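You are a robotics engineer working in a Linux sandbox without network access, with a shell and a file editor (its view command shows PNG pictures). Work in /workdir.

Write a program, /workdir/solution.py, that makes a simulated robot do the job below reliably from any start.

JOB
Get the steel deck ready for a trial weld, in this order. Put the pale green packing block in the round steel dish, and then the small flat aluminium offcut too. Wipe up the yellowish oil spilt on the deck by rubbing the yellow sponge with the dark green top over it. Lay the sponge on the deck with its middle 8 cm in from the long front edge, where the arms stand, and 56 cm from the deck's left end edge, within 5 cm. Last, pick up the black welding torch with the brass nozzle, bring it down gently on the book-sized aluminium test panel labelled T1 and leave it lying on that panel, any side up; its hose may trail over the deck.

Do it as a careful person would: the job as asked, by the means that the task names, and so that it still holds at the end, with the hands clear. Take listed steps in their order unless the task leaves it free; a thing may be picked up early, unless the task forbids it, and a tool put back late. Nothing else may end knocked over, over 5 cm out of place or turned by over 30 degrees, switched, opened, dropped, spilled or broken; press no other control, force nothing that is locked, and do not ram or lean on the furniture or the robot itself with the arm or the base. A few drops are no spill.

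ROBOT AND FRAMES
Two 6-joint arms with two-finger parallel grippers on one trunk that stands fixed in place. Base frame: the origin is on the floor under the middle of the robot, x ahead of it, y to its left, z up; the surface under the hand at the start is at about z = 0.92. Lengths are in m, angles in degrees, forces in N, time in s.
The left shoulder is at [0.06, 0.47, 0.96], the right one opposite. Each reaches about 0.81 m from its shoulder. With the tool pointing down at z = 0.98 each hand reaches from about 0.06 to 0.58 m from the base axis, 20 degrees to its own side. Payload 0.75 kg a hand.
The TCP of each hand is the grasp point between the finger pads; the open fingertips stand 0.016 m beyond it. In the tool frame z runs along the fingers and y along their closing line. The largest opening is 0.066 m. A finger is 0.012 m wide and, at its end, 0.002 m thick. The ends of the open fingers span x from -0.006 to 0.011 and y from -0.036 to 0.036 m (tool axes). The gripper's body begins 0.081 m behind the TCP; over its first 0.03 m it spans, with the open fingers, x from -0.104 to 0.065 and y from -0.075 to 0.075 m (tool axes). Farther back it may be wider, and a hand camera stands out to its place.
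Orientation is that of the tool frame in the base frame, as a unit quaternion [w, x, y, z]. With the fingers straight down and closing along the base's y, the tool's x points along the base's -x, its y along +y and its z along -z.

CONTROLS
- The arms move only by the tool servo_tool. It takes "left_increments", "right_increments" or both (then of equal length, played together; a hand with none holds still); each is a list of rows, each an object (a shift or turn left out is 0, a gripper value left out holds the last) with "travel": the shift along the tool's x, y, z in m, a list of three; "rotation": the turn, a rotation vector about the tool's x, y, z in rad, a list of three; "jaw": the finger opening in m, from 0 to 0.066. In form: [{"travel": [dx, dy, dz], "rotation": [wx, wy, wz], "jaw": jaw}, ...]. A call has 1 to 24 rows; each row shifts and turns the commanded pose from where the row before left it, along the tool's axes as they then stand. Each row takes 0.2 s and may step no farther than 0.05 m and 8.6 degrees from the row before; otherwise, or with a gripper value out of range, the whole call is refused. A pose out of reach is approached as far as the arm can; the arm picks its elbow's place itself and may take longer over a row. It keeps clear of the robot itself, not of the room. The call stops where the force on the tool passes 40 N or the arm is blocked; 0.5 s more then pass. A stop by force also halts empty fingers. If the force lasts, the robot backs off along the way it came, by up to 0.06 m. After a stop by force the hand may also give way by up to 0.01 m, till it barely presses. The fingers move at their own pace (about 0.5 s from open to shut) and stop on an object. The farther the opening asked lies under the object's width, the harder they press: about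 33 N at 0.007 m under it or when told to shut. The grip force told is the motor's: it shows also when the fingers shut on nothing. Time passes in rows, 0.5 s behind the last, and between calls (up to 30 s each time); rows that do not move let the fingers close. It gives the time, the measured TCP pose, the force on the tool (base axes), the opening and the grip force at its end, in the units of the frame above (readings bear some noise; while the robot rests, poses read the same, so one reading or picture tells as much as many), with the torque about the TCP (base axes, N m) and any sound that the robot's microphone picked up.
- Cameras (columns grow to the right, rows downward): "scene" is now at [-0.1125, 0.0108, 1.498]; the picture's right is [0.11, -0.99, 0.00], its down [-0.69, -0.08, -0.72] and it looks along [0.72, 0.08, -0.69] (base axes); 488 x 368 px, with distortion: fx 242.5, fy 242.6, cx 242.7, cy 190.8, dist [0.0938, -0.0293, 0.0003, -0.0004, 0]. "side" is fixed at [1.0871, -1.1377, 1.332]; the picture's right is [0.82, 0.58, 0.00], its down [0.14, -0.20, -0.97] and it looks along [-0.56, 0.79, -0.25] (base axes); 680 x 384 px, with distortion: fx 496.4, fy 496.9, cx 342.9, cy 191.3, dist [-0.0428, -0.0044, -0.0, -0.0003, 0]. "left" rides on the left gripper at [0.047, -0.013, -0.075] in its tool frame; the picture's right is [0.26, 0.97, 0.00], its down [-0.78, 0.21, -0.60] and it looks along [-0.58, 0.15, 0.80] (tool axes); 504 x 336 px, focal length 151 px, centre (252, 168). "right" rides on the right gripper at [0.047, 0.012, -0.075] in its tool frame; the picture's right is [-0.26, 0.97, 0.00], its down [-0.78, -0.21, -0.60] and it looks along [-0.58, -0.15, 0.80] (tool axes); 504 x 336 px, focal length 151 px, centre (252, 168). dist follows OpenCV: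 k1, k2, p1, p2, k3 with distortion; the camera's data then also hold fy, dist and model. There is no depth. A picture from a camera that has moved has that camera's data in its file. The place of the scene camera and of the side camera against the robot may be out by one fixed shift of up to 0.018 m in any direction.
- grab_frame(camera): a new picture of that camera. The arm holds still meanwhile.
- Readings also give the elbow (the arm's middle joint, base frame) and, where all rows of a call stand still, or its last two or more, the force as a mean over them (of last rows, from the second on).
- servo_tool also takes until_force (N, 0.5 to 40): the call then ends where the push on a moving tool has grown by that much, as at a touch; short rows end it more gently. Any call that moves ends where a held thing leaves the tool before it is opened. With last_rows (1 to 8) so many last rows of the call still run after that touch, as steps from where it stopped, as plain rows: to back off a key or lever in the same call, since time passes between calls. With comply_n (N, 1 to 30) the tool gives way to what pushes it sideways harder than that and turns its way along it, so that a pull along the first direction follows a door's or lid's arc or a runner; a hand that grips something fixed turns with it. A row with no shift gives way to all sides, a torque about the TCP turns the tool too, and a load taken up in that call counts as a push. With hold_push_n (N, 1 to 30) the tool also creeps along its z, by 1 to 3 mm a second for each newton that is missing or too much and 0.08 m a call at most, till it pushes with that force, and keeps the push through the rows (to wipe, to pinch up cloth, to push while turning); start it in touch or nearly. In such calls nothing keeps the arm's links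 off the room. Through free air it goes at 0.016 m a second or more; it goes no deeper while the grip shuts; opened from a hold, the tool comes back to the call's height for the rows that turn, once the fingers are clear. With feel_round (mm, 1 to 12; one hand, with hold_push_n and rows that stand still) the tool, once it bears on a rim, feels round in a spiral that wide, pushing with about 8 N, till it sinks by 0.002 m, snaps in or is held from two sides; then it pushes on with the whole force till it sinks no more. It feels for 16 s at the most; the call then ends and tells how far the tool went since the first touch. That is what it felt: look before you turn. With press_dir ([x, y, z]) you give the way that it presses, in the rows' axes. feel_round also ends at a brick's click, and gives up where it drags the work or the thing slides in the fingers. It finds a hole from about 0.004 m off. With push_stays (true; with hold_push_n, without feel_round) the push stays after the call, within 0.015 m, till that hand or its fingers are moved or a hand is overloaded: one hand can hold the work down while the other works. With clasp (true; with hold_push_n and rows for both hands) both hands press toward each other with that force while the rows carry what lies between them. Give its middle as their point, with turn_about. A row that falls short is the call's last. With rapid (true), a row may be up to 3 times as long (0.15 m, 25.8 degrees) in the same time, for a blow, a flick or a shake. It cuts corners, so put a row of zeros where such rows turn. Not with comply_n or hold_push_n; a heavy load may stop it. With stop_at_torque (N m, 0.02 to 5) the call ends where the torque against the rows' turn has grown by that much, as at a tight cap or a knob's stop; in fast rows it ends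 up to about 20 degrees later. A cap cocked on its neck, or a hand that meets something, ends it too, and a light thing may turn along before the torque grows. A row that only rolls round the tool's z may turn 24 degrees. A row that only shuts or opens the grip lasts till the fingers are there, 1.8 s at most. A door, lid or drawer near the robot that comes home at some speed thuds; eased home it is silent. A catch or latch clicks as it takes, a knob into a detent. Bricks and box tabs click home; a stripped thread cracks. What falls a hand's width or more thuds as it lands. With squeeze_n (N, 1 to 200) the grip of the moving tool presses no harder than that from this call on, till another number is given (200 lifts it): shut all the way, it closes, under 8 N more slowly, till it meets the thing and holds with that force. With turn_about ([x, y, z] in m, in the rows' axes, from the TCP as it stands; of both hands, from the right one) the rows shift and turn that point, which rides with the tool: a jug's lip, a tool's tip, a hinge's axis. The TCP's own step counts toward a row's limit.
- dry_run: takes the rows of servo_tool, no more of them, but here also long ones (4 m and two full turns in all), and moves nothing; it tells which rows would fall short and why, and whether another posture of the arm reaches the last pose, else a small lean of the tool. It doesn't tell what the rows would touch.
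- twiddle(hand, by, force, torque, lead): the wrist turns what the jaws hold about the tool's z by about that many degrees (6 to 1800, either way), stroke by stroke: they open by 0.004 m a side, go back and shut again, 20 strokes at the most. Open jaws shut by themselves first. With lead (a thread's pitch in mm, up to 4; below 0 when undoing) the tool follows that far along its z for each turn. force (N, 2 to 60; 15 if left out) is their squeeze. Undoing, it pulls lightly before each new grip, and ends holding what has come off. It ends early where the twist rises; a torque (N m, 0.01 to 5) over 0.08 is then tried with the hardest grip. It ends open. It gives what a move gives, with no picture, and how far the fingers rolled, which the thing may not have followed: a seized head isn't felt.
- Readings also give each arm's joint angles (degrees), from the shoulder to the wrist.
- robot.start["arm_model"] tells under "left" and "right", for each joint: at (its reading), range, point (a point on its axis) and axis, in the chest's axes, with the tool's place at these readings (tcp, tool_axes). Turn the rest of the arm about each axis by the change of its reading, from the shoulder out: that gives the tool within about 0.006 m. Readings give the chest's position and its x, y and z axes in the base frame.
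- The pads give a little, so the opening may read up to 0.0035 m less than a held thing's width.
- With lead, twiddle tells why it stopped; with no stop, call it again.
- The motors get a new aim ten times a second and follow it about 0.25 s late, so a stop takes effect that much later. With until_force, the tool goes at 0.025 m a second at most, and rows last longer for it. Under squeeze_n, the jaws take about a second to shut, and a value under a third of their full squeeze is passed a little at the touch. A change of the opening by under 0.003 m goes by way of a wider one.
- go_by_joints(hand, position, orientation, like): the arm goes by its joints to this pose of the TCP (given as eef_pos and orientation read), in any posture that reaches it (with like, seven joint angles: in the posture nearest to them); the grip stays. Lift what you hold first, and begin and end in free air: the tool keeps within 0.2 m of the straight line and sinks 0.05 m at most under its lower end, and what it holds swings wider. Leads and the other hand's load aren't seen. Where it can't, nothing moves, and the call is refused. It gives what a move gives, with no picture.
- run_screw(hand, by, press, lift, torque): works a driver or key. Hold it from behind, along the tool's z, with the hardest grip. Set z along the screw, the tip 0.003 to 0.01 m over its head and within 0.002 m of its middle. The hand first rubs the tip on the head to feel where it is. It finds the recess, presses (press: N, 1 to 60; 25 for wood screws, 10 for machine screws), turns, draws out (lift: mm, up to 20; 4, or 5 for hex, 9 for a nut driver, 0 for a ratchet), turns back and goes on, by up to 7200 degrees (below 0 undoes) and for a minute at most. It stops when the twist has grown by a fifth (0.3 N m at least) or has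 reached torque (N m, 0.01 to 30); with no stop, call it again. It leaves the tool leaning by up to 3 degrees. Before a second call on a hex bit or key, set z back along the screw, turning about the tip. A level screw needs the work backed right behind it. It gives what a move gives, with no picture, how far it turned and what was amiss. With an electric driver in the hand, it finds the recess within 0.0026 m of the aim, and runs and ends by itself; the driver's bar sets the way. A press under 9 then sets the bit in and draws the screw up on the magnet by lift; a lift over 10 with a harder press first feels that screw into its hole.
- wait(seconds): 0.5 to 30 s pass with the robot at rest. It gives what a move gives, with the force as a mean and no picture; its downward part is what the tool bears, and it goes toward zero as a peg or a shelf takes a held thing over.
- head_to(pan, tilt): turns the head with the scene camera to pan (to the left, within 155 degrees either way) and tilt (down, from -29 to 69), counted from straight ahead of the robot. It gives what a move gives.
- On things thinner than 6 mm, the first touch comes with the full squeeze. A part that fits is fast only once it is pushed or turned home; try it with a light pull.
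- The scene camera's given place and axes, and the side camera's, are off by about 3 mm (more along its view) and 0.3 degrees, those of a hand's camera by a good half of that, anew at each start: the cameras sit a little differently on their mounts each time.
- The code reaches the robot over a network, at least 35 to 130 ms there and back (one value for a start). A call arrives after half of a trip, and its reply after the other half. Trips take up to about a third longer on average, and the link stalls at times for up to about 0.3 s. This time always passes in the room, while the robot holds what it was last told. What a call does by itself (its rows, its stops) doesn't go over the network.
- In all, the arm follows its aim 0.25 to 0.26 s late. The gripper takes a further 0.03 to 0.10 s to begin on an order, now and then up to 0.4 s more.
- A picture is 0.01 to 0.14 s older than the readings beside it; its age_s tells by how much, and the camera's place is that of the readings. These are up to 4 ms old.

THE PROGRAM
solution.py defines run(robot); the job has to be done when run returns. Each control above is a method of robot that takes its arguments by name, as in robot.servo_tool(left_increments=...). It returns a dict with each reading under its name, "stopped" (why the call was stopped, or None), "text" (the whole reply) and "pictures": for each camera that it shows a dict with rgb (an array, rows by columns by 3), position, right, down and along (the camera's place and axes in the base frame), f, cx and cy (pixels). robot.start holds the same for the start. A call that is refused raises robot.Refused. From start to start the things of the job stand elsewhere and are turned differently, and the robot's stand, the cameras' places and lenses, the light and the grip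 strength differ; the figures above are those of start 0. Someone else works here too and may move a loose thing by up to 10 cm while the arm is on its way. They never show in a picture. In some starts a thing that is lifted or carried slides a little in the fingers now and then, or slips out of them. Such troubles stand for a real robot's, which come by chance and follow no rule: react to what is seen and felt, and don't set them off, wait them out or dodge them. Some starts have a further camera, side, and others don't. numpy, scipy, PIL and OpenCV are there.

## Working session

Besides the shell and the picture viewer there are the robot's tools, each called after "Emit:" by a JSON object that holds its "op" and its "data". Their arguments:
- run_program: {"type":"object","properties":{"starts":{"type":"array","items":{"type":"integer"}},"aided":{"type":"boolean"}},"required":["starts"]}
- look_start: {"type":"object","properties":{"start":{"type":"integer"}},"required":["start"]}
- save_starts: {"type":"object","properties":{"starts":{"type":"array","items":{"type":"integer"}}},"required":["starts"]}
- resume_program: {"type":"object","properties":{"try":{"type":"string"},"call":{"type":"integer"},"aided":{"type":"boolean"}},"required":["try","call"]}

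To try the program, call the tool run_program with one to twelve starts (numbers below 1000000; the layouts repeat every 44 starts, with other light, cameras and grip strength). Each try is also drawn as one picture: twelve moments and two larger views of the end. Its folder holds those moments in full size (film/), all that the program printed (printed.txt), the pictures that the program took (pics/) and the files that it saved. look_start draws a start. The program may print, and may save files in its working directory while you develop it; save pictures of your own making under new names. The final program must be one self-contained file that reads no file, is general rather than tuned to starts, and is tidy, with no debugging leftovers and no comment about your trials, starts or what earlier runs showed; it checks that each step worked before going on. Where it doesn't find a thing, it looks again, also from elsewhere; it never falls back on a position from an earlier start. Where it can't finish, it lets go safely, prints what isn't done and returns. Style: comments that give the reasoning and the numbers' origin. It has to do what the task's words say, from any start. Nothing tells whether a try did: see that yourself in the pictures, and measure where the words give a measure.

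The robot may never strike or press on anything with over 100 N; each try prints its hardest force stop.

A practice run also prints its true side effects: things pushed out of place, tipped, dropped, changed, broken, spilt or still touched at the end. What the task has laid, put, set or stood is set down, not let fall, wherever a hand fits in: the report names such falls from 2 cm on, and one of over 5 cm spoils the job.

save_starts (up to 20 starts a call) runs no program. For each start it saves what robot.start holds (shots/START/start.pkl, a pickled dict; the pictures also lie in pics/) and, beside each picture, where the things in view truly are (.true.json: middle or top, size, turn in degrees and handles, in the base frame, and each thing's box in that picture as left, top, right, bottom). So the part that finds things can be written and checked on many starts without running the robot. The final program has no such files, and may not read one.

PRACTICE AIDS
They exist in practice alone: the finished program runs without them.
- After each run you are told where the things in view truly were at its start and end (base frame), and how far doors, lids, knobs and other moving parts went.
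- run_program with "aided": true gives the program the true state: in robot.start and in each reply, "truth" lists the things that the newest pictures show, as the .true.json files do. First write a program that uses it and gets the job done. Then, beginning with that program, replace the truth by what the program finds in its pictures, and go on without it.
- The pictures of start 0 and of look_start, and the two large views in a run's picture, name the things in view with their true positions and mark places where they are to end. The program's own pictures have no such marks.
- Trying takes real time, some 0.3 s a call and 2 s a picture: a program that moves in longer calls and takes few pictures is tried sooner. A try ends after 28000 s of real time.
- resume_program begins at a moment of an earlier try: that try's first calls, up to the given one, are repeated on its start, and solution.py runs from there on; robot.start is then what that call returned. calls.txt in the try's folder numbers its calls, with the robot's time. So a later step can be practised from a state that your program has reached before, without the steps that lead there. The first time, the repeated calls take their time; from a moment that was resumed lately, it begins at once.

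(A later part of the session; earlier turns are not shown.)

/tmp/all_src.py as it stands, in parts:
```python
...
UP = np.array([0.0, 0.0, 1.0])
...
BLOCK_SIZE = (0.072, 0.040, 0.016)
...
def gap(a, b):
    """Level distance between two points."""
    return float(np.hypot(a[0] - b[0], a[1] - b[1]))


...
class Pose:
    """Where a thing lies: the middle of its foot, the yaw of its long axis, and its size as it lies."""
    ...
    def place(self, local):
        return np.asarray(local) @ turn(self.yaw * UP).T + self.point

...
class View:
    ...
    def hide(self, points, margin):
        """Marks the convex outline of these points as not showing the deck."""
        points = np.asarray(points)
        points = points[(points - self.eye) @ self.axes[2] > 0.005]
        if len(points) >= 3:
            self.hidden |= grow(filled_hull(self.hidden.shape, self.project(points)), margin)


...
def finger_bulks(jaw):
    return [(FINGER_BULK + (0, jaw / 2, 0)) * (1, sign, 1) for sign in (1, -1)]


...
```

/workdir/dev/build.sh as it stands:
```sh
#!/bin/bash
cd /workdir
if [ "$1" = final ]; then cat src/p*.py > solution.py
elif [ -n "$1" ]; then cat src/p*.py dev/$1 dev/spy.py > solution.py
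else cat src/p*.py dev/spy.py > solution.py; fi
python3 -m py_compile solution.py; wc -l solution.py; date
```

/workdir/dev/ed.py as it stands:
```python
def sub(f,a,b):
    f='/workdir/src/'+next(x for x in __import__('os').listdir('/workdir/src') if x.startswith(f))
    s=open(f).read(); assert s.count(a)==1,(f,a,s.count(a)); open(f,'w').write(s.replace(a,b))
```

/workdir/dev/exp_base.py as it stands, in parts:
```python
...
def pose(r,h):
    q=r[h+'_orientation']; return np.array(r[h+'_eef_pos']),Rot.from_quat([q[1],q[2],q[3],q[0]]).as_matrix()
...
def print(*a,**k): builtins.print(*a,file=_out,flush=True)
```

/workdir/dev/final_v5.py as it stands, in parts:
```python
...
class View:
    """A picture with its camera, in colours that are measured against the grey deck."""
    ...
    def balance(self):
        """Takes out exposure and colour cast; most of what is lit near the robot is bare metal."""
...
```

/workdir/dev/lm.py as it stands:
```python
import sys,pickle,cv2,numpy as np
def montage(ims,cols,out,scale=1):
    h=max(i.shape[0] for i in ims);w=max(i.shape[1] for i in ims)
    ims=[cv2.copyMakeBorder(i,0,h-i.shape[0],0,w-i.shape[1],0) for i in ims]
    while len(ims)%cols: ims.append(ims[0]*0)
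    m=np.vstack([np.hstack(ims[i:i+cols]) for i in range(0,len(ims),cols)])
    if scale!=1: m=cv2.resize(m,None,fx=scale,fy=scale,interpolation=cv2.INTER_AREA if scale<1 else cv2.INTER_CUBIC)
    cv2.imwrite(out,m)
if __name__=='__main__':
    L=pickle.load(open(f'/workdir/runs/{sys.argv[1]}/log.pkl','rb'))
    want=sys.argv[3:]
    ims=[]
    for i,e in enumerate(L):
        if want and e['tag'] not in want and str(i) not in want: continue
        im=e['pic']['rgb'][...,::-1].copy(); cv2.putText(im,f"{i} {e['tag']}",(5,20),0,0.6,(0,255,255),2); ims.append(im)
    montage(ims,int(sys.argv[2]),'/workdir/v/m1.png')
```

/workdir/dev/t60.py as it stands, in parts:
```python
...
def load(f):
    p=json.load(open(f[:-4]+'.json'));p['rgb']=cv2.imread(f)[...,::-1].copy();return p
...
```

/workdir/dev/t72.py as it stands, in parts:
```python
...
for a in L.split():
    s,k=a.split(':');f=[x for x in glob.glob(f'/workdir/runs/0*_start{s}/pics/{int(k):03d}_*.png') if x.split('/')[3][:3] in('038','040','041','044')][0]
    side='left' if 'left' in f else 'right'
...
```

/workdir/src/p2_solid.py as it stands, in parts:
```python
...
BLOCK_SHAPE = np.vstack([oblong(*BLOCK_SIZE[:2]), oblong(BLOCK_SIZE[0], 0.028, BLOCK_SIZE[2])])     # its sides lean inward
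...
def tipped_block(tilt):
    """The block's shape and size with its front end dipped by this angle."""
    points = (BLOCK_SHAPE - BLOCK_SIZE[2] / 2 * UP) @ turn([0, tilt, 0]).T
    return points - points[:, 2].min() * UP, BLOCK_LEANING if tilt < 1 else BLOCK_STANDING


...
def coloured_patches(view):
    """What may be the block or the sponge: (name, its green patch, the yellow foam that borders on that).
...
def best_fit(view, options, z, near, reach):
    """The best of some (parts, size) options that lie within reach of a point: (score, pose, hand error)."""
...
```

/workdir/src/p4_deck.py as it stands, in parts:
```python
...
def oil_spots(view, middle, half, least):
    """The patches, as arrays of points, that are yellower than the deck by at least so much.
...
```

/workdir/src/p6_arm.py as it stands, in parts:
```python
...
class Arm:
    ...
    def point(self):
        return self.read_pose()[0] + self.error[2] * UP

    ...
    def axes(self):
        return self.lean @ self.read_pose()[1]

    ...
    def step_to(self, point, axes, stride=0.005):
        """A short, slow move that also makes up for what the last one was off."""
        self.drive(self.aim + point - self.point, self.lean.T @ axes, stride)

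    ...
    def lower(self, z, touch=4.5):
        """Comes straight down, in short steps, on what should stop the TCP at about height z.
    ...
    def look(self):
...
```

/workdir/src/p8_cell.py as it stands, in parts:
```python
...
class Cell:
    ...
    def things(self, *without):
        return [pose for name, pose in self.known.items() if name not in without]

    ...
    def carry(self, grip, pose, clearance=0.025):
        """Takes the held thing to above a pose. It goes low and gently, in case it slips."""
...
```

```bash
cd /workdir; cp -r src src_bak11; cat > /tmp/e.py <<'EOF'
from ed import sub
sub('p6', '''    def look(self):
''', '''    def look(self, hide_load=True):
''')
sub('p6', '''finger_bulks(self.jaw) + ([] if self.load is None else [self.load]):
            view.hide(bulk @ self.axes.T + self.point, 4)''', '''finger_bulks(self.jaw) + ([self.load] if hide_load and self.load is not None else []):
            view.hide(bulk @ self.axes.T + self.point, 4)''')
sub('p9', '''    def over_rim(self, grip, pose):
        """Takes the held thing to above a pose in the dish.

        The block is held only lightly, so its height is kept closely: 18 mm over the 28 mm rim
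        leaves room for an end that dips in the fingers, and a fall of under 50 mm should it slip.
        """
        if grip.name != "block":
            self.carry(grip, pose, 0.02)
            return
''', '''    def block_dips(self, arm):
        """Whether the held block has turned in the fingers, so that its low end could catch the rim and drag the dish."""
        view = arm.look(hide_load=False)
        patches = [patch for name, patch, _ in coloured_patches(view) if name == "block"]
        # Level, its foot is 20 mm under the TCP. Turned by 0.3, one end is about 16 mm lower.
        level, dipped = (best_fit(view, [([(patch, shape)], size) for patch in patches], arm.point[2] - drop, arm.point, 0.05)[0]
                         for (shape, size), drop in (((BLOCK_SHAPE, BLOCK_SIZE), 0.02), (tipped_block(0.3), 0.036)))
        return dipped > level + 0.05

    def over_rim(self, grip, pose):
        """Takes the held thing to above a pose in the dish; returns False if it had better be taken anew first.

        The block is held only lightly, so its height is kept closely: 18 mm over the 28 mm rim
        leaves room for an end that dips a little, and a fall of under 50 mm should it slip.
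        """
        if grip.name != "block":
            self.carry(grip, pose, 0.02)
            return True
''')
sub('p9', '''        for short in (0.13, 0.0):
            if short < way:
''', '''        for short in (0.13, 0.08, 0.0):
            if not short and self.tries["level block"] < 3 and self.block_dips(arm):
                print("Trying again: the block has dipped in the fingers")
                self.tries["level block"] += 1
                return False
            if short < way:
''')
sub('p9', '''                arm.step_to(goal - 0.05 * nearer * UP, axes, 0.015)
''', '''                arm.step_to(goal - 0.05 * nearer * UP, axes, 0.015)
        return True
''')
sub('p9', '''            self.over_rim(grip, Pose(pose.place((-0.07 * np.sin(grip.pitch), 0, 0)), pose.yaw))
''', '''            if not self.over_rim(grip, Pose(pose.place((-0.07 * np.sin(grip.pitch), 0, 0)), pose.yaw)):
                break
''')
sub('p9', '''                self.over_rim(grip, better)
''', '''                if not self.over_rim(grip, better):
                    break
''')
sub('p9', '''            # A streak too thin for full colour still comes to a quarter of it.
            traces = [spots for spots in oil_spots(view, middle, (0.12, 0.12), 0.04)
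                      if np.linalg.norm(spill - spots.mean(0), axis=1).min() < 0.02]
''', '''            # A streak too thin for full colour still comes to a quarter of it. Oil may lie well outside
            # the outline that was seen; but there, a patch of under 1.5 cm2 is some other thing's fringe.
            traces = [spots for spots in oil_spots(view, middle, (0.12, 0.12), 0.04)
                      if np.linalg.norm(spill - spots.mean(0), axis=1).min() < (0.02 if len(spots) < 25 else 0.05)]
''')
sub('p8', '''            if self.oil is None:
                # A spill is some 45 cm2; small patches of its colour are the fringes of other things.
                spills = [spots for spots in oil_spots(view, (0.5, 0.0), (0.25, 0.6), 0.06) if len(spots) > 100]
                self.oil = spills[0] - self.head_error if spills else None
''', '''            # A spill is some 45 cm2; small patches of its colour are the fringes of other things.
            for spots in oil_spots(view, (0.5, 0.0), (0.25, 0.6), 0.06):
                # It may spread, so the largest outline that is seen in its place stands.
                if len(spots) > 100 and (self.oil is None or len(spots) > len(self.oil)
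                                         and gap(spots.mean(0), self.oil.mean(0)) < 0.05):
                    self.oil = spots - self.head_error
''')
EOF
PYTHONPATH=/workdir/dev python3 /tmp/e.py; grep -n "def oil_spots" -A22 src/p4_deck.py; cat dev/e18.py; d=$(ls -d runs/044*2493); sed -n 1,3p $d/calls.txt; grep -n -i "grab_frame" $d/calls.txt | head -30; cat $d/printed.txt; cat dev/t73.py
```

```text
34:def oil_spots(view, middle, half, least):
35-    """The patches, as arrays of points, that are yellower than the deck by at least so much.
36-
37-    Oil is about 0.15 yellower than the deck and neither greener nor redder. That
38-    tells it from rust and brass, which are redder, and from the far yellower sponge.
39-    """
40-    level = Map(view, at_height(middle, DECK_Z), half, 0.003)
41-    yellow, green = level.of(view.yellow), level.of(view.green)
42-    patches = blobs((yellow - np.median(yellow[level.seen]) > least) & level.seen, 6)
43-    return [level.points[patch] for patch in patches
44-            if np.percentile(yellow[patch], 90) < 0.28 and np.median(np.abs(green[patch])) < 0.04
45-            and np.median(level.of(view.value)[patch]) > 0.55]
46-
47-
# practice only: the block alone
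def run(robot):
    job=Job(robot)
    print(job.insist(job.put_in_dish,'block',rounds=6))
    job.let_go()
1 2.8 s servo_tool
2 3.6 s go_by_joints
3 5.7 s servo_tool
6:6 7.7 s grab_frame
8:8 9.4 s grab_frame
11:11 17.8 s grab_frame
14:14 20.2 s grab_frame
32:32 43.2 s grab_frame
35:35 52.1 s grab_frame
37:37 53.8 s grab_frame
65:65 90.0 s grab_frame
68:68 98.1 s grab_frame
72:72 101.4 s grab_frame
89:89 123.1 s grab_frame
91:91 124.6 s grab_frame
103:103 135.8 s grab_frame
107:107 140.3 s grab_frame
110:110 146.4 s grab_frame
113:113 158.8 s grab_frame
116:116 167.1 s grab_frame
143:143 208.5 s grab_frame
146:146 217.6 s grab_frame
150:150 227.1 s grab_frame
162:162 247.8 s grab_frame
177:177 261.7 s grab_frame
181:181 267.8 s grab_frame
184:184 277.9 s grab_frame
188:188 284.0 s grab_frame
232:232 342.9 s grab_frame
260:260 377.0 s grab_frame
262:262 381.8 s grab_frame
265:265 389.1 s grab_frame
270:270 392.8 s grab_frame
Trying again: the right hand lost its grip
All done.
import sys,glob,cv2,json,numpy as np
import importlib.util
sp=importlib.util.spec_from_file_location('S','/workdir/dev/final_v5.py');S=importlib.util.module_from_spec(sp);sp.loader.exec_module(S)
def V(f):
    j=json.load(open(f[:-3]+'json'));j['rgb']=cv2.imread(f)[...,::-1];return S.View(j).balance()
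for r in sorted(sum((glob.glob(f'/workdir/runs/{n}_*') for n in('033','038','040','041','044')),[])):
    fs=sorted(glob.glob(r+'/pics/*_scene.png'))[1:];sp0=None;o=[];far=[]
    for f in fs:
        v=V(f)
        if sp0 is None:
            c=[s for s in S.oil_spots(v,(0.5,0),(0.25,0.6),0.06) if len(s)>100]
            if not c: continue
            sp0=c[0];mid=sp0.mean(0)
        tr=[(len(s),round(float(np.linalg.norm(sp0-s.mean(0),axis=1).min()),3)) for s in S.oil_spots(v,mid,(0.12,0.12),0.04)]
        o.append(max([n for n,d in tr if d<0.02]+[0]));far+=[(f[-13:-10],n,d) for n,d in tr if 0.02<=d<0.07]
    print(r[-4:],o,far)
```

```bash
cd /workdir; d=$(ls -d runs/044*2493); ls $d/pics/*.png | head -24 | xargs -n1 basename | tr '\n' ' '; echo; sed -n 26,116p $d/calls.txt | tr '\n' ';'; echo; cat > dev/t74.py <<'EOF'
import sys,glob,cv2,json,numpy as np
import importlib.util
sp=importlib.util.spec_from_file_location('S','/workdir/dev/final_v5.py');S=importlib.util.module_from_spec(sp);sp.loader.exec_module(S)
def V(f):
    j=json.load(open(f[:-3]+'json'));j['rgb']=cv2.imread(f)[...,::-1];return S.View(j).balance()
for r in sorted(sum((glob.glob(f'/workdir/runs/{n}_*') for n in('033','038','040','041','044')),[])):
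    oil=None;o=[]
    for f in sorted(glob.glob(r+'/pics/*_scene.png'))[1:]:
        for s in S.oil_spots(V(f),(0.5,0),(0.25,0.6),0.06):
            if len(s)>100 and (oil is None or len(s)>len(oil) and S.gap(s.mean(0),oil.mean(0))<0.05):
                oil=s;o.append(len(s))
    print(r[-4:],o,flush=True)
EOF
(python3 dev/t74.py > /tmp/t74.txt 2>&1 &) ; dev/build.sh e18.py
```

```text
000_left.png 000_right.png 000_scene.png 000_side.png 007_scene.png 009_scene.png 013_right.png 016_right.png 038_scene.png 042_right.png 044_right.png 078_scene.png 082_left.png 086_left.png 107_left.png 109_left.png 122_left.png 127_scene.png 130_right.png 134_right.png 138_right.png 169_scene.png 172_left.png 177_left.png 
26 35.4 s servo_tool;27 36.4 s servo_tool;28 37.6 s servo_tool;29 41.2 s servo_tool;30 42.0 s go_by_joints;31 43.1 s head_to;32 43.2 s grab_frame;33 51.1 s servo_tool;34 52.0 s servo_tool;35 52.1 s grab_frame;36 53.7 s servo_tool;37 53.8 s grab_frame;38 55.8 s servo_tool;39 56.6 s servo_tool;40 57.5 s servo_tool;41 58.3 s servo_tool;42 59.1 s servo_tool;43 59.9 s servo_tool;44 60.7 s servo_tool;45 62.9 s servo_tool;46 63.7 s servo_tool;47 66.2 s servo_tool;48 67.2 s servo_tool;49 71.3 s servo_tool;50 73.1 s servo_tool;51 73.9 s servo_tool;52 74.7 s servo_tool;53 76.0 s servo_tool;54 76.8 s servo_tool;55 77.7 s servo_tool;56 79.3 s servo_tool;57 80.3 s servo_tool;58 81.9 s servo_tool;59 83.0 s servo_tool;60 84.0 s servo_tool;61 85.0 s servo_tool;62 88.0 s servo_tool;63 88.8 s go_by_joints;64 89.9 s head_to;65 90.0 s grab_frame;66 96.8 s servo_tool;67 98.0 s servo_tool;68 98.1 s grab_frame;69 99.7 s servo_tool;70 100.5 s servo_tool;71 101.3 s servo_tool;72 101.4 s grab_frame;73 103.4 s servo_tool;74 104.2 s servo_tool;75 105.0 s servo_tool;76 105.8 s servo_tool;77 106.6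 s servo_tool;78 107.5 s servo_tool;79 108.3 s servo_tool;80 109.1 s servo_tool;81 109.9 s servo_tool;82 112.3 s servo_tool;83 113.1 s servo_tool;84 115.7 s servo_tool;85 116.7 s servo_tool;86 118.7 s servo_tool;87 120.1 s servo_tool;88 123.0 s servo_tool;89 123.1 s grab_frame;90 124.5 s servo_tool;91 124.6 s grab_frame;92 125.5 s servo_tool;93 126.9 s servo_tool;94 127.7 s servo_tool;95 128.5 s servo_tool;96 129.4 s servo_tool;97 130.2 s servo_tool;98 131.0 s servo_tool;99 132.0 s servo_tool;100 133.6 s servo_tool;101 134.7 s servo_tool;102 135.7 s servo_tool;103 135.8 s grab_frame;104 138.3 s servo_tool;105 139.1 s go_by_joints;106 140.2 s head_to;107 140.3 s grab_frame;108 145.4 s servo_tool;109 146.3 s servo_tool;110 146.4 s grab_frame;111 157.9 s servo_tool;112 158.7 s servo_tool;113 158.8 s grab_frame;114 166.2 s servo_tool;115 167.0 s servo_tool;116 167.1 s grab_frame;
1963 solution.py
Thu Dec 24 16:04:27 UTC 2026
```

```bash
cd /workdir; ls -d runs/04[0-4]*{2493,2430,2484,2423}
```

```text
runs/041_start2423
runs/041_start2430
runs/042_start2430
runs/044_start2484
runs/044_start2493
```

Emit:
{"op": "resume_program", "data": {"try": "044_start2493", "call": 63}}

```text
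start 2493: the program ran to its end; ended at 145 s after 48 calls; force stops 0; side effects: sponge was laid on the spill, not wiped over it; picture: runs/045_start2493/film.png
truly, at the start (base frame, m): packing block middle [0.283, -0.243, 0.95], turned -60.0 degrees; steel parts dish middle [0.335, 0.161, 0.941], turned -94.0 degrees; aluminium offcut middle [0.339, -0.338, 0.945], turned -60.0 degrees; sponge middle [0.561, 0.074, 0.936]; steel deck top [0.57, -0.25, 0.92], turned -90.0 degrees; welding torch middle [0.641, -0.392, 0.938], turned -90.0 degrees; aluminium test panel middle [0.331, -0.285, 0.931], turned -60.0 degrees; gas nozzle middle [0.541, -0.301, 0.93], turned -90.0 degrees; pliers middle [0.342, 0.349, 0.928], turned -90.0 degrees
truly, at the end (base frame, m): packing block middle [0.366, 0.208, 0.942], turned -42.0 degrees; steel parts dish middle [0.348, 0.189, 0.941], turned -94.0 degrees; aluminium offcut middle [0.339, -0.338, 0.945], turned -60.0 degrees; sponge middle [0.561, 0.074, 0.936]; steel deck top [0.57, -0.25, 0.92], turned -90.0 degrees; welding torch middle [0.641, -0.392, 0.938], turned -90.0 degrees; aluminium test panel middle [0.331, -0.285, 0.931], turned -60.0 degrees; pliers middle [0.342, 0.349, 0.928], turned -90.0 degrees; scouring pad middle [0.66, 0.24, 0.925], turned -78.0 degrees; gas nozzle middle [0.541, -0.301, 0.93], turned -90.0 degrees
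truly, parts that move: torch trigger slides from 0 (shut) to 5 (open) mm: -0 at the start, -0 to -0 on the way, -0 at the end
True
```

```bash
cd /workdir; cat /tmp/t74.txt | tr '\n' ';'; echo; ls runs/045_start2493/pics/*.png | xargs -n1 basename | tr '\n' ' '; cat runs/045_start2493/printed.txt; cut -c1-200 runs/045_start2493/out.txt | tail -42
```

```text
2026 [581, 584];2031 [559, 563, 564, 565];2035 [558];2038 [706];2042 [648, 656, 663, 666];2045 [559, 560];2049 [582, 584, 586];2053 [552, 554, 558];2058 [554, 555];2065 [567, 569];2200 [550, 555, 559, 560];2205 [551, 554];2209 [543];2213 [556, 557, 561];2220 [544];2224 [549, 550];2231 [561, 562];2236 [555, 556, 557, 559];2239 [578, 583, 585];2243 [675, 682, 687];2421 [538, 544, 546];2424 [551];2428 [542, 546];2432 [550, 551, 552];2436 [561, 564];2442 [560, 565];2447 [557];2452 [555, 556];2457 [538, 545];2462 [551, 553];2423 [547, 548, 549];2426 [540, 541, 543, 544];2430 [557, 562];2435 [540, 544, 545];2437 [683];2439 [657, 668, 691];2443 [543, 544, 690, 708];2446 [542, 545, 546, 548];2448 [553];2450 [559, 561];2453 [566];2455 [546, 555, 557];2464 [542, 545, 548, 556];2469 [539];2474 [580, 582, 587];2477 [564, 566, 567];2484 [564, 568, 690];2490 [555, 557, 558];2493 [565, 566, 568];2500 [554, 564];2502 [561];2504 [551];
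084_scene.png 086_scene.png 090_left.png 094_left.png 112_left.png 114_left.png 115_left.png 128_left.png True
< take (G(block left p5 r0 o0),4.954)
> over_rim G(block left p5 r0 o0) P(0.343,0.182,0.934,-40)
> carry G(block left p5 r0 o0) P(0.267,0.013,0.962,-40) 0.018
  #25 118.1 l7  [0.2673, 0.0141, 0.9853] d[-2, 1, -19] t[2.1, 0.9] F[-3, 7, -8] e64 j2,85 w=0.0354 g=5.8 
  #26 119.1 l2  [0.2681, 0.0136, 1.0024] d[-2, 0, -17] t[1.9, 0.9] F[-5, 8, -8] e61 j2,88 w=0.0354 g=6.2 
  #27 121.1 l7  [0.2686, 0.012, 0.9964] d[2, -1, -12] t[1.3, 0.9] F[6, -9, 2] e62 j-2,87 w=0.0354 g=5.6 
  #28 122.5 l4  [0.2866, 0.0622, 0.9872] d[-1, -3, -20] t[2.2, 1.1] F[10, -18, 3] e76 j-2,82 w=0.0354 g=5.7 
  #29 124.0 l4  [0.3079, 0.1076, 0.9979] d[-3, -4, -18] t[1.8, 1.3] F[9, -18, 2] e83 j-1,80 w=0.0352 g=5.4 
  #30 PIC 4 left over_r:block
  #31 126.5 l6  [0.3443, 0.1833, 0.9986] d[-1, -3, -15] t[1.6, 1.5] F[11, -13, 1] e92 j-1,77 w=0.0315 g=6.1 
< over_rim True
  #32 PIC 5 left put_in:block
> sight left dish
      find_dish 0.53 P(0.342,0.193,0.920,0)
< sight P(0.342,0.193,0.920,0)
> over_rim G(block left p5 r0 o0) P(0.353,0.205,0.934,-40 w40)
  #33 PIC 6 left over_r:block
  #34 128.1 l2  [0.3539, 0.2047, 0.9964] d[0, -3, -14] t[1.7, 1.6] F[12, -12, 4] e94 j-0,77 w=0.0315 g=6.1 
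< over_rim True
> set_down G(block left p5 r0 o0) P(0.353,0.205,0.934,-40 w40)
  #35 130.0 l4  [0.3532, 0.2053, 0.9724] d[0, 1, -4] t[0.7, 0.5] F[5, -2, 4] e99 j-0,70 w=0.0301 g=6.0 
  #36 131.4 l1  [0.3532, 0.2035, 0.9655] d[0, -1, 0] t[0.0, 0.1] F[2, -2, 10] e100 j-0,68 w=0.0237 g=5.0 
  #37 132.2 l1  [0.3534, 0.2034, 0.9653] d[1, -1, 5] t[-0.2, -0.2] F[6, -6, 19] e101 j-0,68 w=0.0239 g=4.9 
  #38 133.1 l1  [0.3535, 0.2034, 0.9653] d[1, -1, 1] t[-0.2, -0.2] F[0, 0, 10] e101 j-0,68 w=0.0239 g=4.9 
  #39 134.1 l1 {'squeeze_n': 200} [0.353, 0.2035, 0.9648] d[0, -1, 0] t[-0.2, -0.2] F[5, -4, 12] e101 j-0,68 w=0.0428 g=0.2 
  #40 134.9 l1 {'squeeze_n': 200} [0.353, 0.2033, 0.9646] d[0, -1, 0] t[-0.2, -0.2] F[6, -6, 13] e101 j-0,68 w=0.0476 g=0.0 
  #41 136.5 l5  [0.3519, 0.204, 0.9936] d[-1, -1, -15] t[1.5, 1.5] F[-2, 1, -8] e95 j-0,76 w=0.0478 g=0.0 
  #42 137.5 l2  [0.3526, 0.2036, 1.0061] d[0, -1, -19] t[1.8, 1.9] F[0, 0, -8] e93 j-0,79 w=0.0478 g=0.0 
  #43 138.7 l3  [0.353, 0.2035, 1.0357] d[1, -2, -19] t[1.7, 1.8] F[0, -1, -9] e88 j-0,84 w=0.0478 g=0.0 
> sight left block
  #44 PIC 7 left sight:block
      find_block 0.00 None
      find_block 0.00 None
      find_block 0.80 P(0.367,0.224,0.934,137 w40) [ 6.5 -3.3] 8.5
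< sight P(0.367,0.224,0.934,137 w40)
< put_in_dish True
> let_go
  #45 141.1 l1 {'squeeze_n': 200} [0.3531, 0.2037, 1.037] d[1, -2, -18] t[1.8, 1.7] F[1, 0, -8] e88 j-0,84 w=0.0658 g=0.0 
  #46 142.7 l5  [0.3529, 0.2037, 1.082] d[1, -2, -15] t[1.6, 1.5] F[-2, 2, -8] e79 j-0,93 w=0.0658 g=0.1 
  #47 143.7 l1  [0.3528, 0.2038, 1.0831] d[1, -2, -14] t[1.6, 1.6] F[-2, 0, -7] e79 j-0,93 w=0.0398 g=0.2 
  #48 144.9 l3  [0.3511, 0.2054, 1.1197] d[0, -1, -8] t[0.9, 0.8] F[-10, 8, -11] e72 j-0,99 w=0.0658 g=0.0 
calls 48 pics 8 cpu 6.6356
```

```bash
cd /workdir/dev; sed -n 1,75p ../runs/045_start2493/out.txt | cut -c1-170 | sed -n 18,48p; python3 pm.py 2 045_start2493:94,112,114,115 ; cat pm.py | head -20; sed -e 's/^L=.*/L="2493:112 2493:114 2493:115"/' -e "s/('038','040','041','044')/('045',)/" t72.py > t75.py; python3 t75.py
```

```text
      find_block 0.81 P(0.266,0.005,0.934,91 w40) [-9.5 -1.4] 1.6
< sight P(0.267,0.015,0.920,91 w40)
> grasp left G(block left p5 r0 o0) P(0.267,0.015,0.920,-89 w40)
  #12 103.8 l2  [0.2694, 0.0204, 0.9701] d[2, 1, -16] t[2.0, 0.8] F[8, -17, 3] e69 j2,82 w=0.066 g=0.0 
  #13 104.7 l1  [0.2669, 0.0212, 0.9702] d[1, 2, -22] t[2.4, 0.9] F[0, 3, -8] e69 j2,82 w=0.066 g=0.1 
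  #14 105.5 l1  [0.2671, 0.0199, 0.9772] d[1, 3, -20] t[2.3, 1.0] F[-2, 6, -7] e68 j2,83 w=0.066 g=0.1 
> sight left block
  #15 PIC 3 left sight:block
      find_block 0.94 P(0.270,0.013,0.920,92 w40) [ 1.9 -3.7] 2.2
      find_block 0.59 P(0.271,0.013,0.942,92 w40) [ 1.  -5.1] 23.3
      find_block 0.87 P(0.265,0.012,0.934,91 w40) [-5.9 -1.1] 6.2
< sight P(0.270,0.013,0.920,92 w40)
  #16 107.4 l4  [0.2696, 0.0145, 0.9627] d[0, 1, -2] t[0.3, 0.1] F[1, -3, 6] e70 j2,78 w=0.058 g=0.2 
  #17 108.2 l1  [0.2695, 0.0143, 0.9503] d[0, 1, -2] t[0.4, 0.2] F[1, -3, 7] e72 j2,76 w=0.058 g=0.0 
  #18 109.0 l1  [0.2697, 0.0141, 0.9463] d[0, 1, -2] t[0.4, 0.2] F[1, -3, 6] e72 j2,76 w=0.058 g=0.0 
  #19 109.9 l1  [0.2698, 0.0136, 0.9426] d[0, 0, -2] t[0.3, 0.1] F[2, -3, 6] e73 j2,75 w=0.058 g=0.1 
  #20 110.7 l1  [0.2698, 0.014, 0.9391] d[0, 1, -2] t[0.4, 0.2] F[1, -3, 5] e73 j2,74 w=0.058 g=0.2 
  #21 111.5 l1  [0.2695, 0.0139, 0.9381] d[0, 1, 1] t[0.3, 0.1] F[5, -8, 16] e74 j2,74 w=0.058 g=0.3 
  #22 112.3 l1  [0.2695, 0.0139, 0.9381] d[0, 1, -3] t[0.3, 0.1] F[0, 1, 8] e74 j2,74 w=0.058 g=0.1 
  #23 114.7 l1 {'squeeze_n': 8} [0.2666, 0.0131, 0.9374] d[-3, 0, -3] t[0.3, 0.4] F[0, -4, 8] e74 j2,74 w=0.0384 g=7.1 
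  #24 115.5 l1  [0.2666, 0.0131, 0.9374] d[-3, 0, -3] t[0.3, 0.4] F[0, -4, 9] e74 j2,74 w=0.0384 g=7.2 
< take (G(block left p5 r0 o0),4.954)
> over_rim G(block left p5 r0 o0) P(0.343,0.182,0.934,-40)
> carry G(block left p5 r0 o0) P(0.267,0.013,0.962,-40) 0.018
  #25 118.1 l7  [0.2673, 0.0141, 0.9853] d[-2, 1, -19] t[2.1, 0.9] F[-3, 7, -8] e64 j2,85 w=0.0354 g=5.8 
  #26 119.1 l2  [0.2681, 0.0136, 1.0024] d[-2, 0, -17] t[1.9, 0.9] F[-5, 8, -8] e61 j2,88 w=0.0354 g=6.2 
  #27 121.1 l7  [0.2686, 0.012, 0.9964] d[2, -1, -12] t[1.3, 0.9] F[6, -9, 2] e62 j-2,87 w=0.0354 g=5.6 
  #28 122.5 l4  [0.2866, 0.0622, 0.9872] d[-1, -3, -20] t[2.2, 1.1] F[10, -18, 3] e76 j-2,82 w=0.0354 g=5.7 
  #29 124.0 l4  [0.3079, 0.1076, 0.9979] d[-3, -4, -18] t[1.8, 1.3] F[9, -18, 2] e83 j-1,80 w=0.0352 g=5.4 
  #30 PIC 4 left over_r:block
  #31 126.5 l6  [0.3443, 0.1833, 0.9986] d[-1, -3, -15] t[1.6, 1.5] F[11, -13, 1] e92 j-1,77 w=0.0315 g=6.1 
# pm.py COLS run:a,b,c  -> montage of the run's own pictures by number prefix
import sys,cv2,glob
from lm import montage
ims=[]
for a in sys.argv[2:]:
    r,i=a.split(':')
    for k in i.split(','):
        f=glob.glob(f'/workdir/runs/{r}/pics/{int(k):03d}_*.png')[0]
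        im=cv2.imread(f)
        if 'scene' in f: im=cv2.resize(im[90:270,110:380],(504,336),interpolation=cv2.INTER_CUBIC)
        cv2.putText(im,f"{r[-6:]} {f.split('/')[-1]}",(5,20),0,0.6,(0,255,255),2);ims.append(im)
montage(ims,int(sys.argv[1]),'/workdir/v/m1.png')
2493:112 [0. 0.] 0.00 DIP 0.2s
2493:114 [0.22 0.  ] -0.22 DIP 0.2s
2493:115 [0. 0.] 0.00 DIP 0.2s
```

View /workdir/v/m1.png

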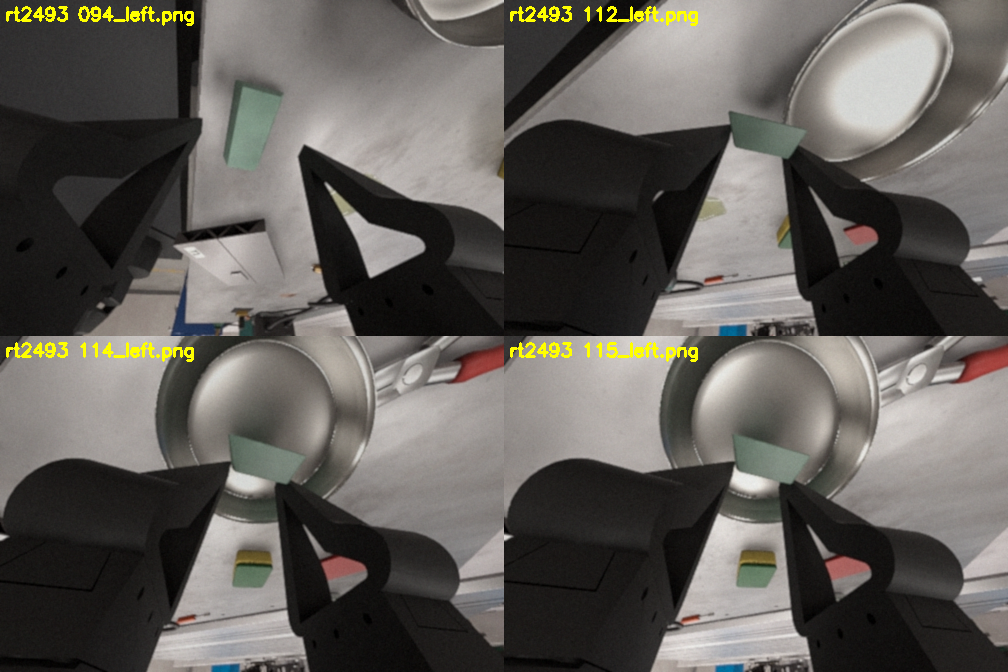

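```bash
cd /workdir/dev; python3 t72.py
```

```text
2200:79 [0.97 0.43] -0.54  0.1s
2205:108 [0.97 0.64] -0.33  0.1s
2209:75 [0.96 0.41] -0.55  0.1s
2213:70 [0.73 0.  ] -0.73  0.2s
2220:37 [0.72 0.96] 0.24 DIP 0.1s
2224:36 [0.97 0.51] -0.47  0.1s
2231:75 [0.97 0.58] -0.40  0.1s
2236:36 [0.94 0.41] -0.52  0.1s
2239:111 [0.97 0.47] -0.50  0.1s
2243:35 [0.97 0.58] -0.39  0.1s
2421:76 [0.98 0.5 ] -0.48  0.1s
2424:34 [0.98 0.55] -0.43  0.1s
2428:74 [0.98 0.52] -0.46  0.1s
2432:107 [0.94 0.38] -0.56  0.1s
2442:78 [0.96 0.43] -0.53  0.1s
2447:35 [0.92 0.48] -0.44  0.2s
2452:37 [0.94 0.54] -0.41  0.2s
2457:96 [0.97 0.6 ] -0.37  0.1s
2462:74 [0.97 0.45] -0.52  0.1s
2423:38 [0.6  0.95] 0.35 DIP 0.2s
2426:78 [0.97 0.59] -0.38  0.1s
2430:77 [0.47 0.95] 0.48 DIP 0.2s
2435:108 [0.97 0.49] -0.48  0.1s
2437:37 [0.95 0.54] -0.41  0.1s
2439:36 [0.94 0.71] -0.23  0.2s
2443:75 [0.92 0.76] -0.16  0.1s
2448:79 [0.96 0.36] -0.60  0.2s
2450:36 [0.97 0.62] -0.34  0.1s
2453:77 [0.97 0.5 ] -0.47  0.1s
2455:114 [0.97 0.53] -0.44  0.1s
2464:96 [0.96 0.41] -0.56  0.1s
2469:77 [0.97 0.56] -0.41  0.1s
2474:76 [0.97 0.44] -0.54  0.1s
2477:106 [0.98 0.45] -0.53  0.1s
2484:42 [0.47 0.97] 0.51 DIP 0.1s
2490:75 [0.97 0.55] -0.43  0.1s
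2493:107 [0.57 0.98] 0.40 DIP 0.2s
2493:109 [0.56 0.98] 0.42 DIP 0.1s
2500:38 [0.95 0.58] -0.37  0.2s
2502:72 [0.95 0.37] -0.58  0.1s
2504:34 [0.97 0.56] -0.41  0.1s
```

```bash
cd /workdir; cat > /tmp/e.py <<'EOF'
from ed import sub
sub('p9', '''        patches = [patch for name, patch, _ in coloured_patches(view) if name == "block"]
        # Level, its foot is 20 mm under the TCP. Turned by 0.3, one end is about 16 mm lower.
        level, dipped = (best_fit(view, [([(patch, shape)], size) for patch in patches], arm.point[2] - drop, arm.point, 0.05)[0]
                         for (shape, size), drop in (((BLOCK_SHAPE, BLOCK_SIZE), 0.02), (tipped_block(0.3), 0.036)))
        return dipped > level + 0.05
''', '''        options = [([(patch, BLOCK_SHAPE)], BLOCK_SIZE) for name, patch, _ in coloured_patches(view) if name == "block"]
        # A level block has its foot 20 mm under the TCP and scores over 0.9. Dipped by 15 degrees, it scores 0.7.
        return best_fit(view, options, arm.point[2] - 0.02, arm.point, 0.05)[0] < 0.8
''')
EOF
PYTHONPATH=/workdir/dev python3 /tmp/e.py; dev/build.sh e18.py
```

```text
1961 solution.py
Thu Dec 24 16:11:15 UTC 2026
```

Emit:
{"op": "resume_program", "data": {"try": "044_start2493", "call": 63}}

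```text
start 2493: the program ran to its end; ended at 330 s after 184 calls; force stops 0; side effects: dish was pushed out of place; sponge was laid on the spill, not wiped over it; picture: runs/046_start2493/film.png
truly, at the start (base frame, m): packing block middle [0.283, -0.243, 0.95], turned -60.0 degrees; steel parts dish middle [0.335, 0.161, 0.941], turned -94.0 degrees; aluminium offcut middle [0.339, -0.338, 0.945], turned -60.0 degrees; sponge middle [0.561, 0.074, 0.936]; steel deck top [0.57, -0.25, 0.92], turned -90.0 degrees; welding torch middle [0.641, -0.392, 0.938], turned -90.0 degrees; aluminium test panel middle [0.331, -0.285, 0.931], turned -60.0 degrees; gas nozzle middle [0.541, -0.301, 0.93], turned -90.0 degrees; pliers middle [0.342, 0.349, 0.928], turned -90.0 degrees
truly, at the end (base frame, m): packing block middle [0.26, 0.249, 0.928], turned 93.0 degrees; steel parts dish middle [0.409, 0.258, 0.941], turned -80.0 degrees; aluminium offcut middle [0.339, -0.338, 0.945], turned -60.0 degrees; sponge middle [0.561, 0.074, 0.936]; steel deck top [0.57, -0.25, 0.92], turned -90.0 degrees; welding torch middle [0.641, -0.392, 0.938], turned -90.0 degrees; aluminium test panel middle [0.331, -0.285, 0.931], turned -60.0 degrees; pliers middle [0.342, 0.349, 0.928], turned -88.0 degrees; gas nozzle middle [0.541, -0.301, 0.93], turned -90.0 degrees; scouring pad middle [0.66, 0.24, 0.925], turned -78.0 degrees
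truly, parts that move: torch trigger slides from 0 (shut) to 5 (open) mm: -0 at the start, -0 to -0 on the way, -0 at the end
Trying again: the left hand lost its grip
Trying again: the left hand lost its grip
Trying again: the left hand lost its grip
Trying again: the block has dipped in the fingers
Trying again: the left hand lost its grip
False
```

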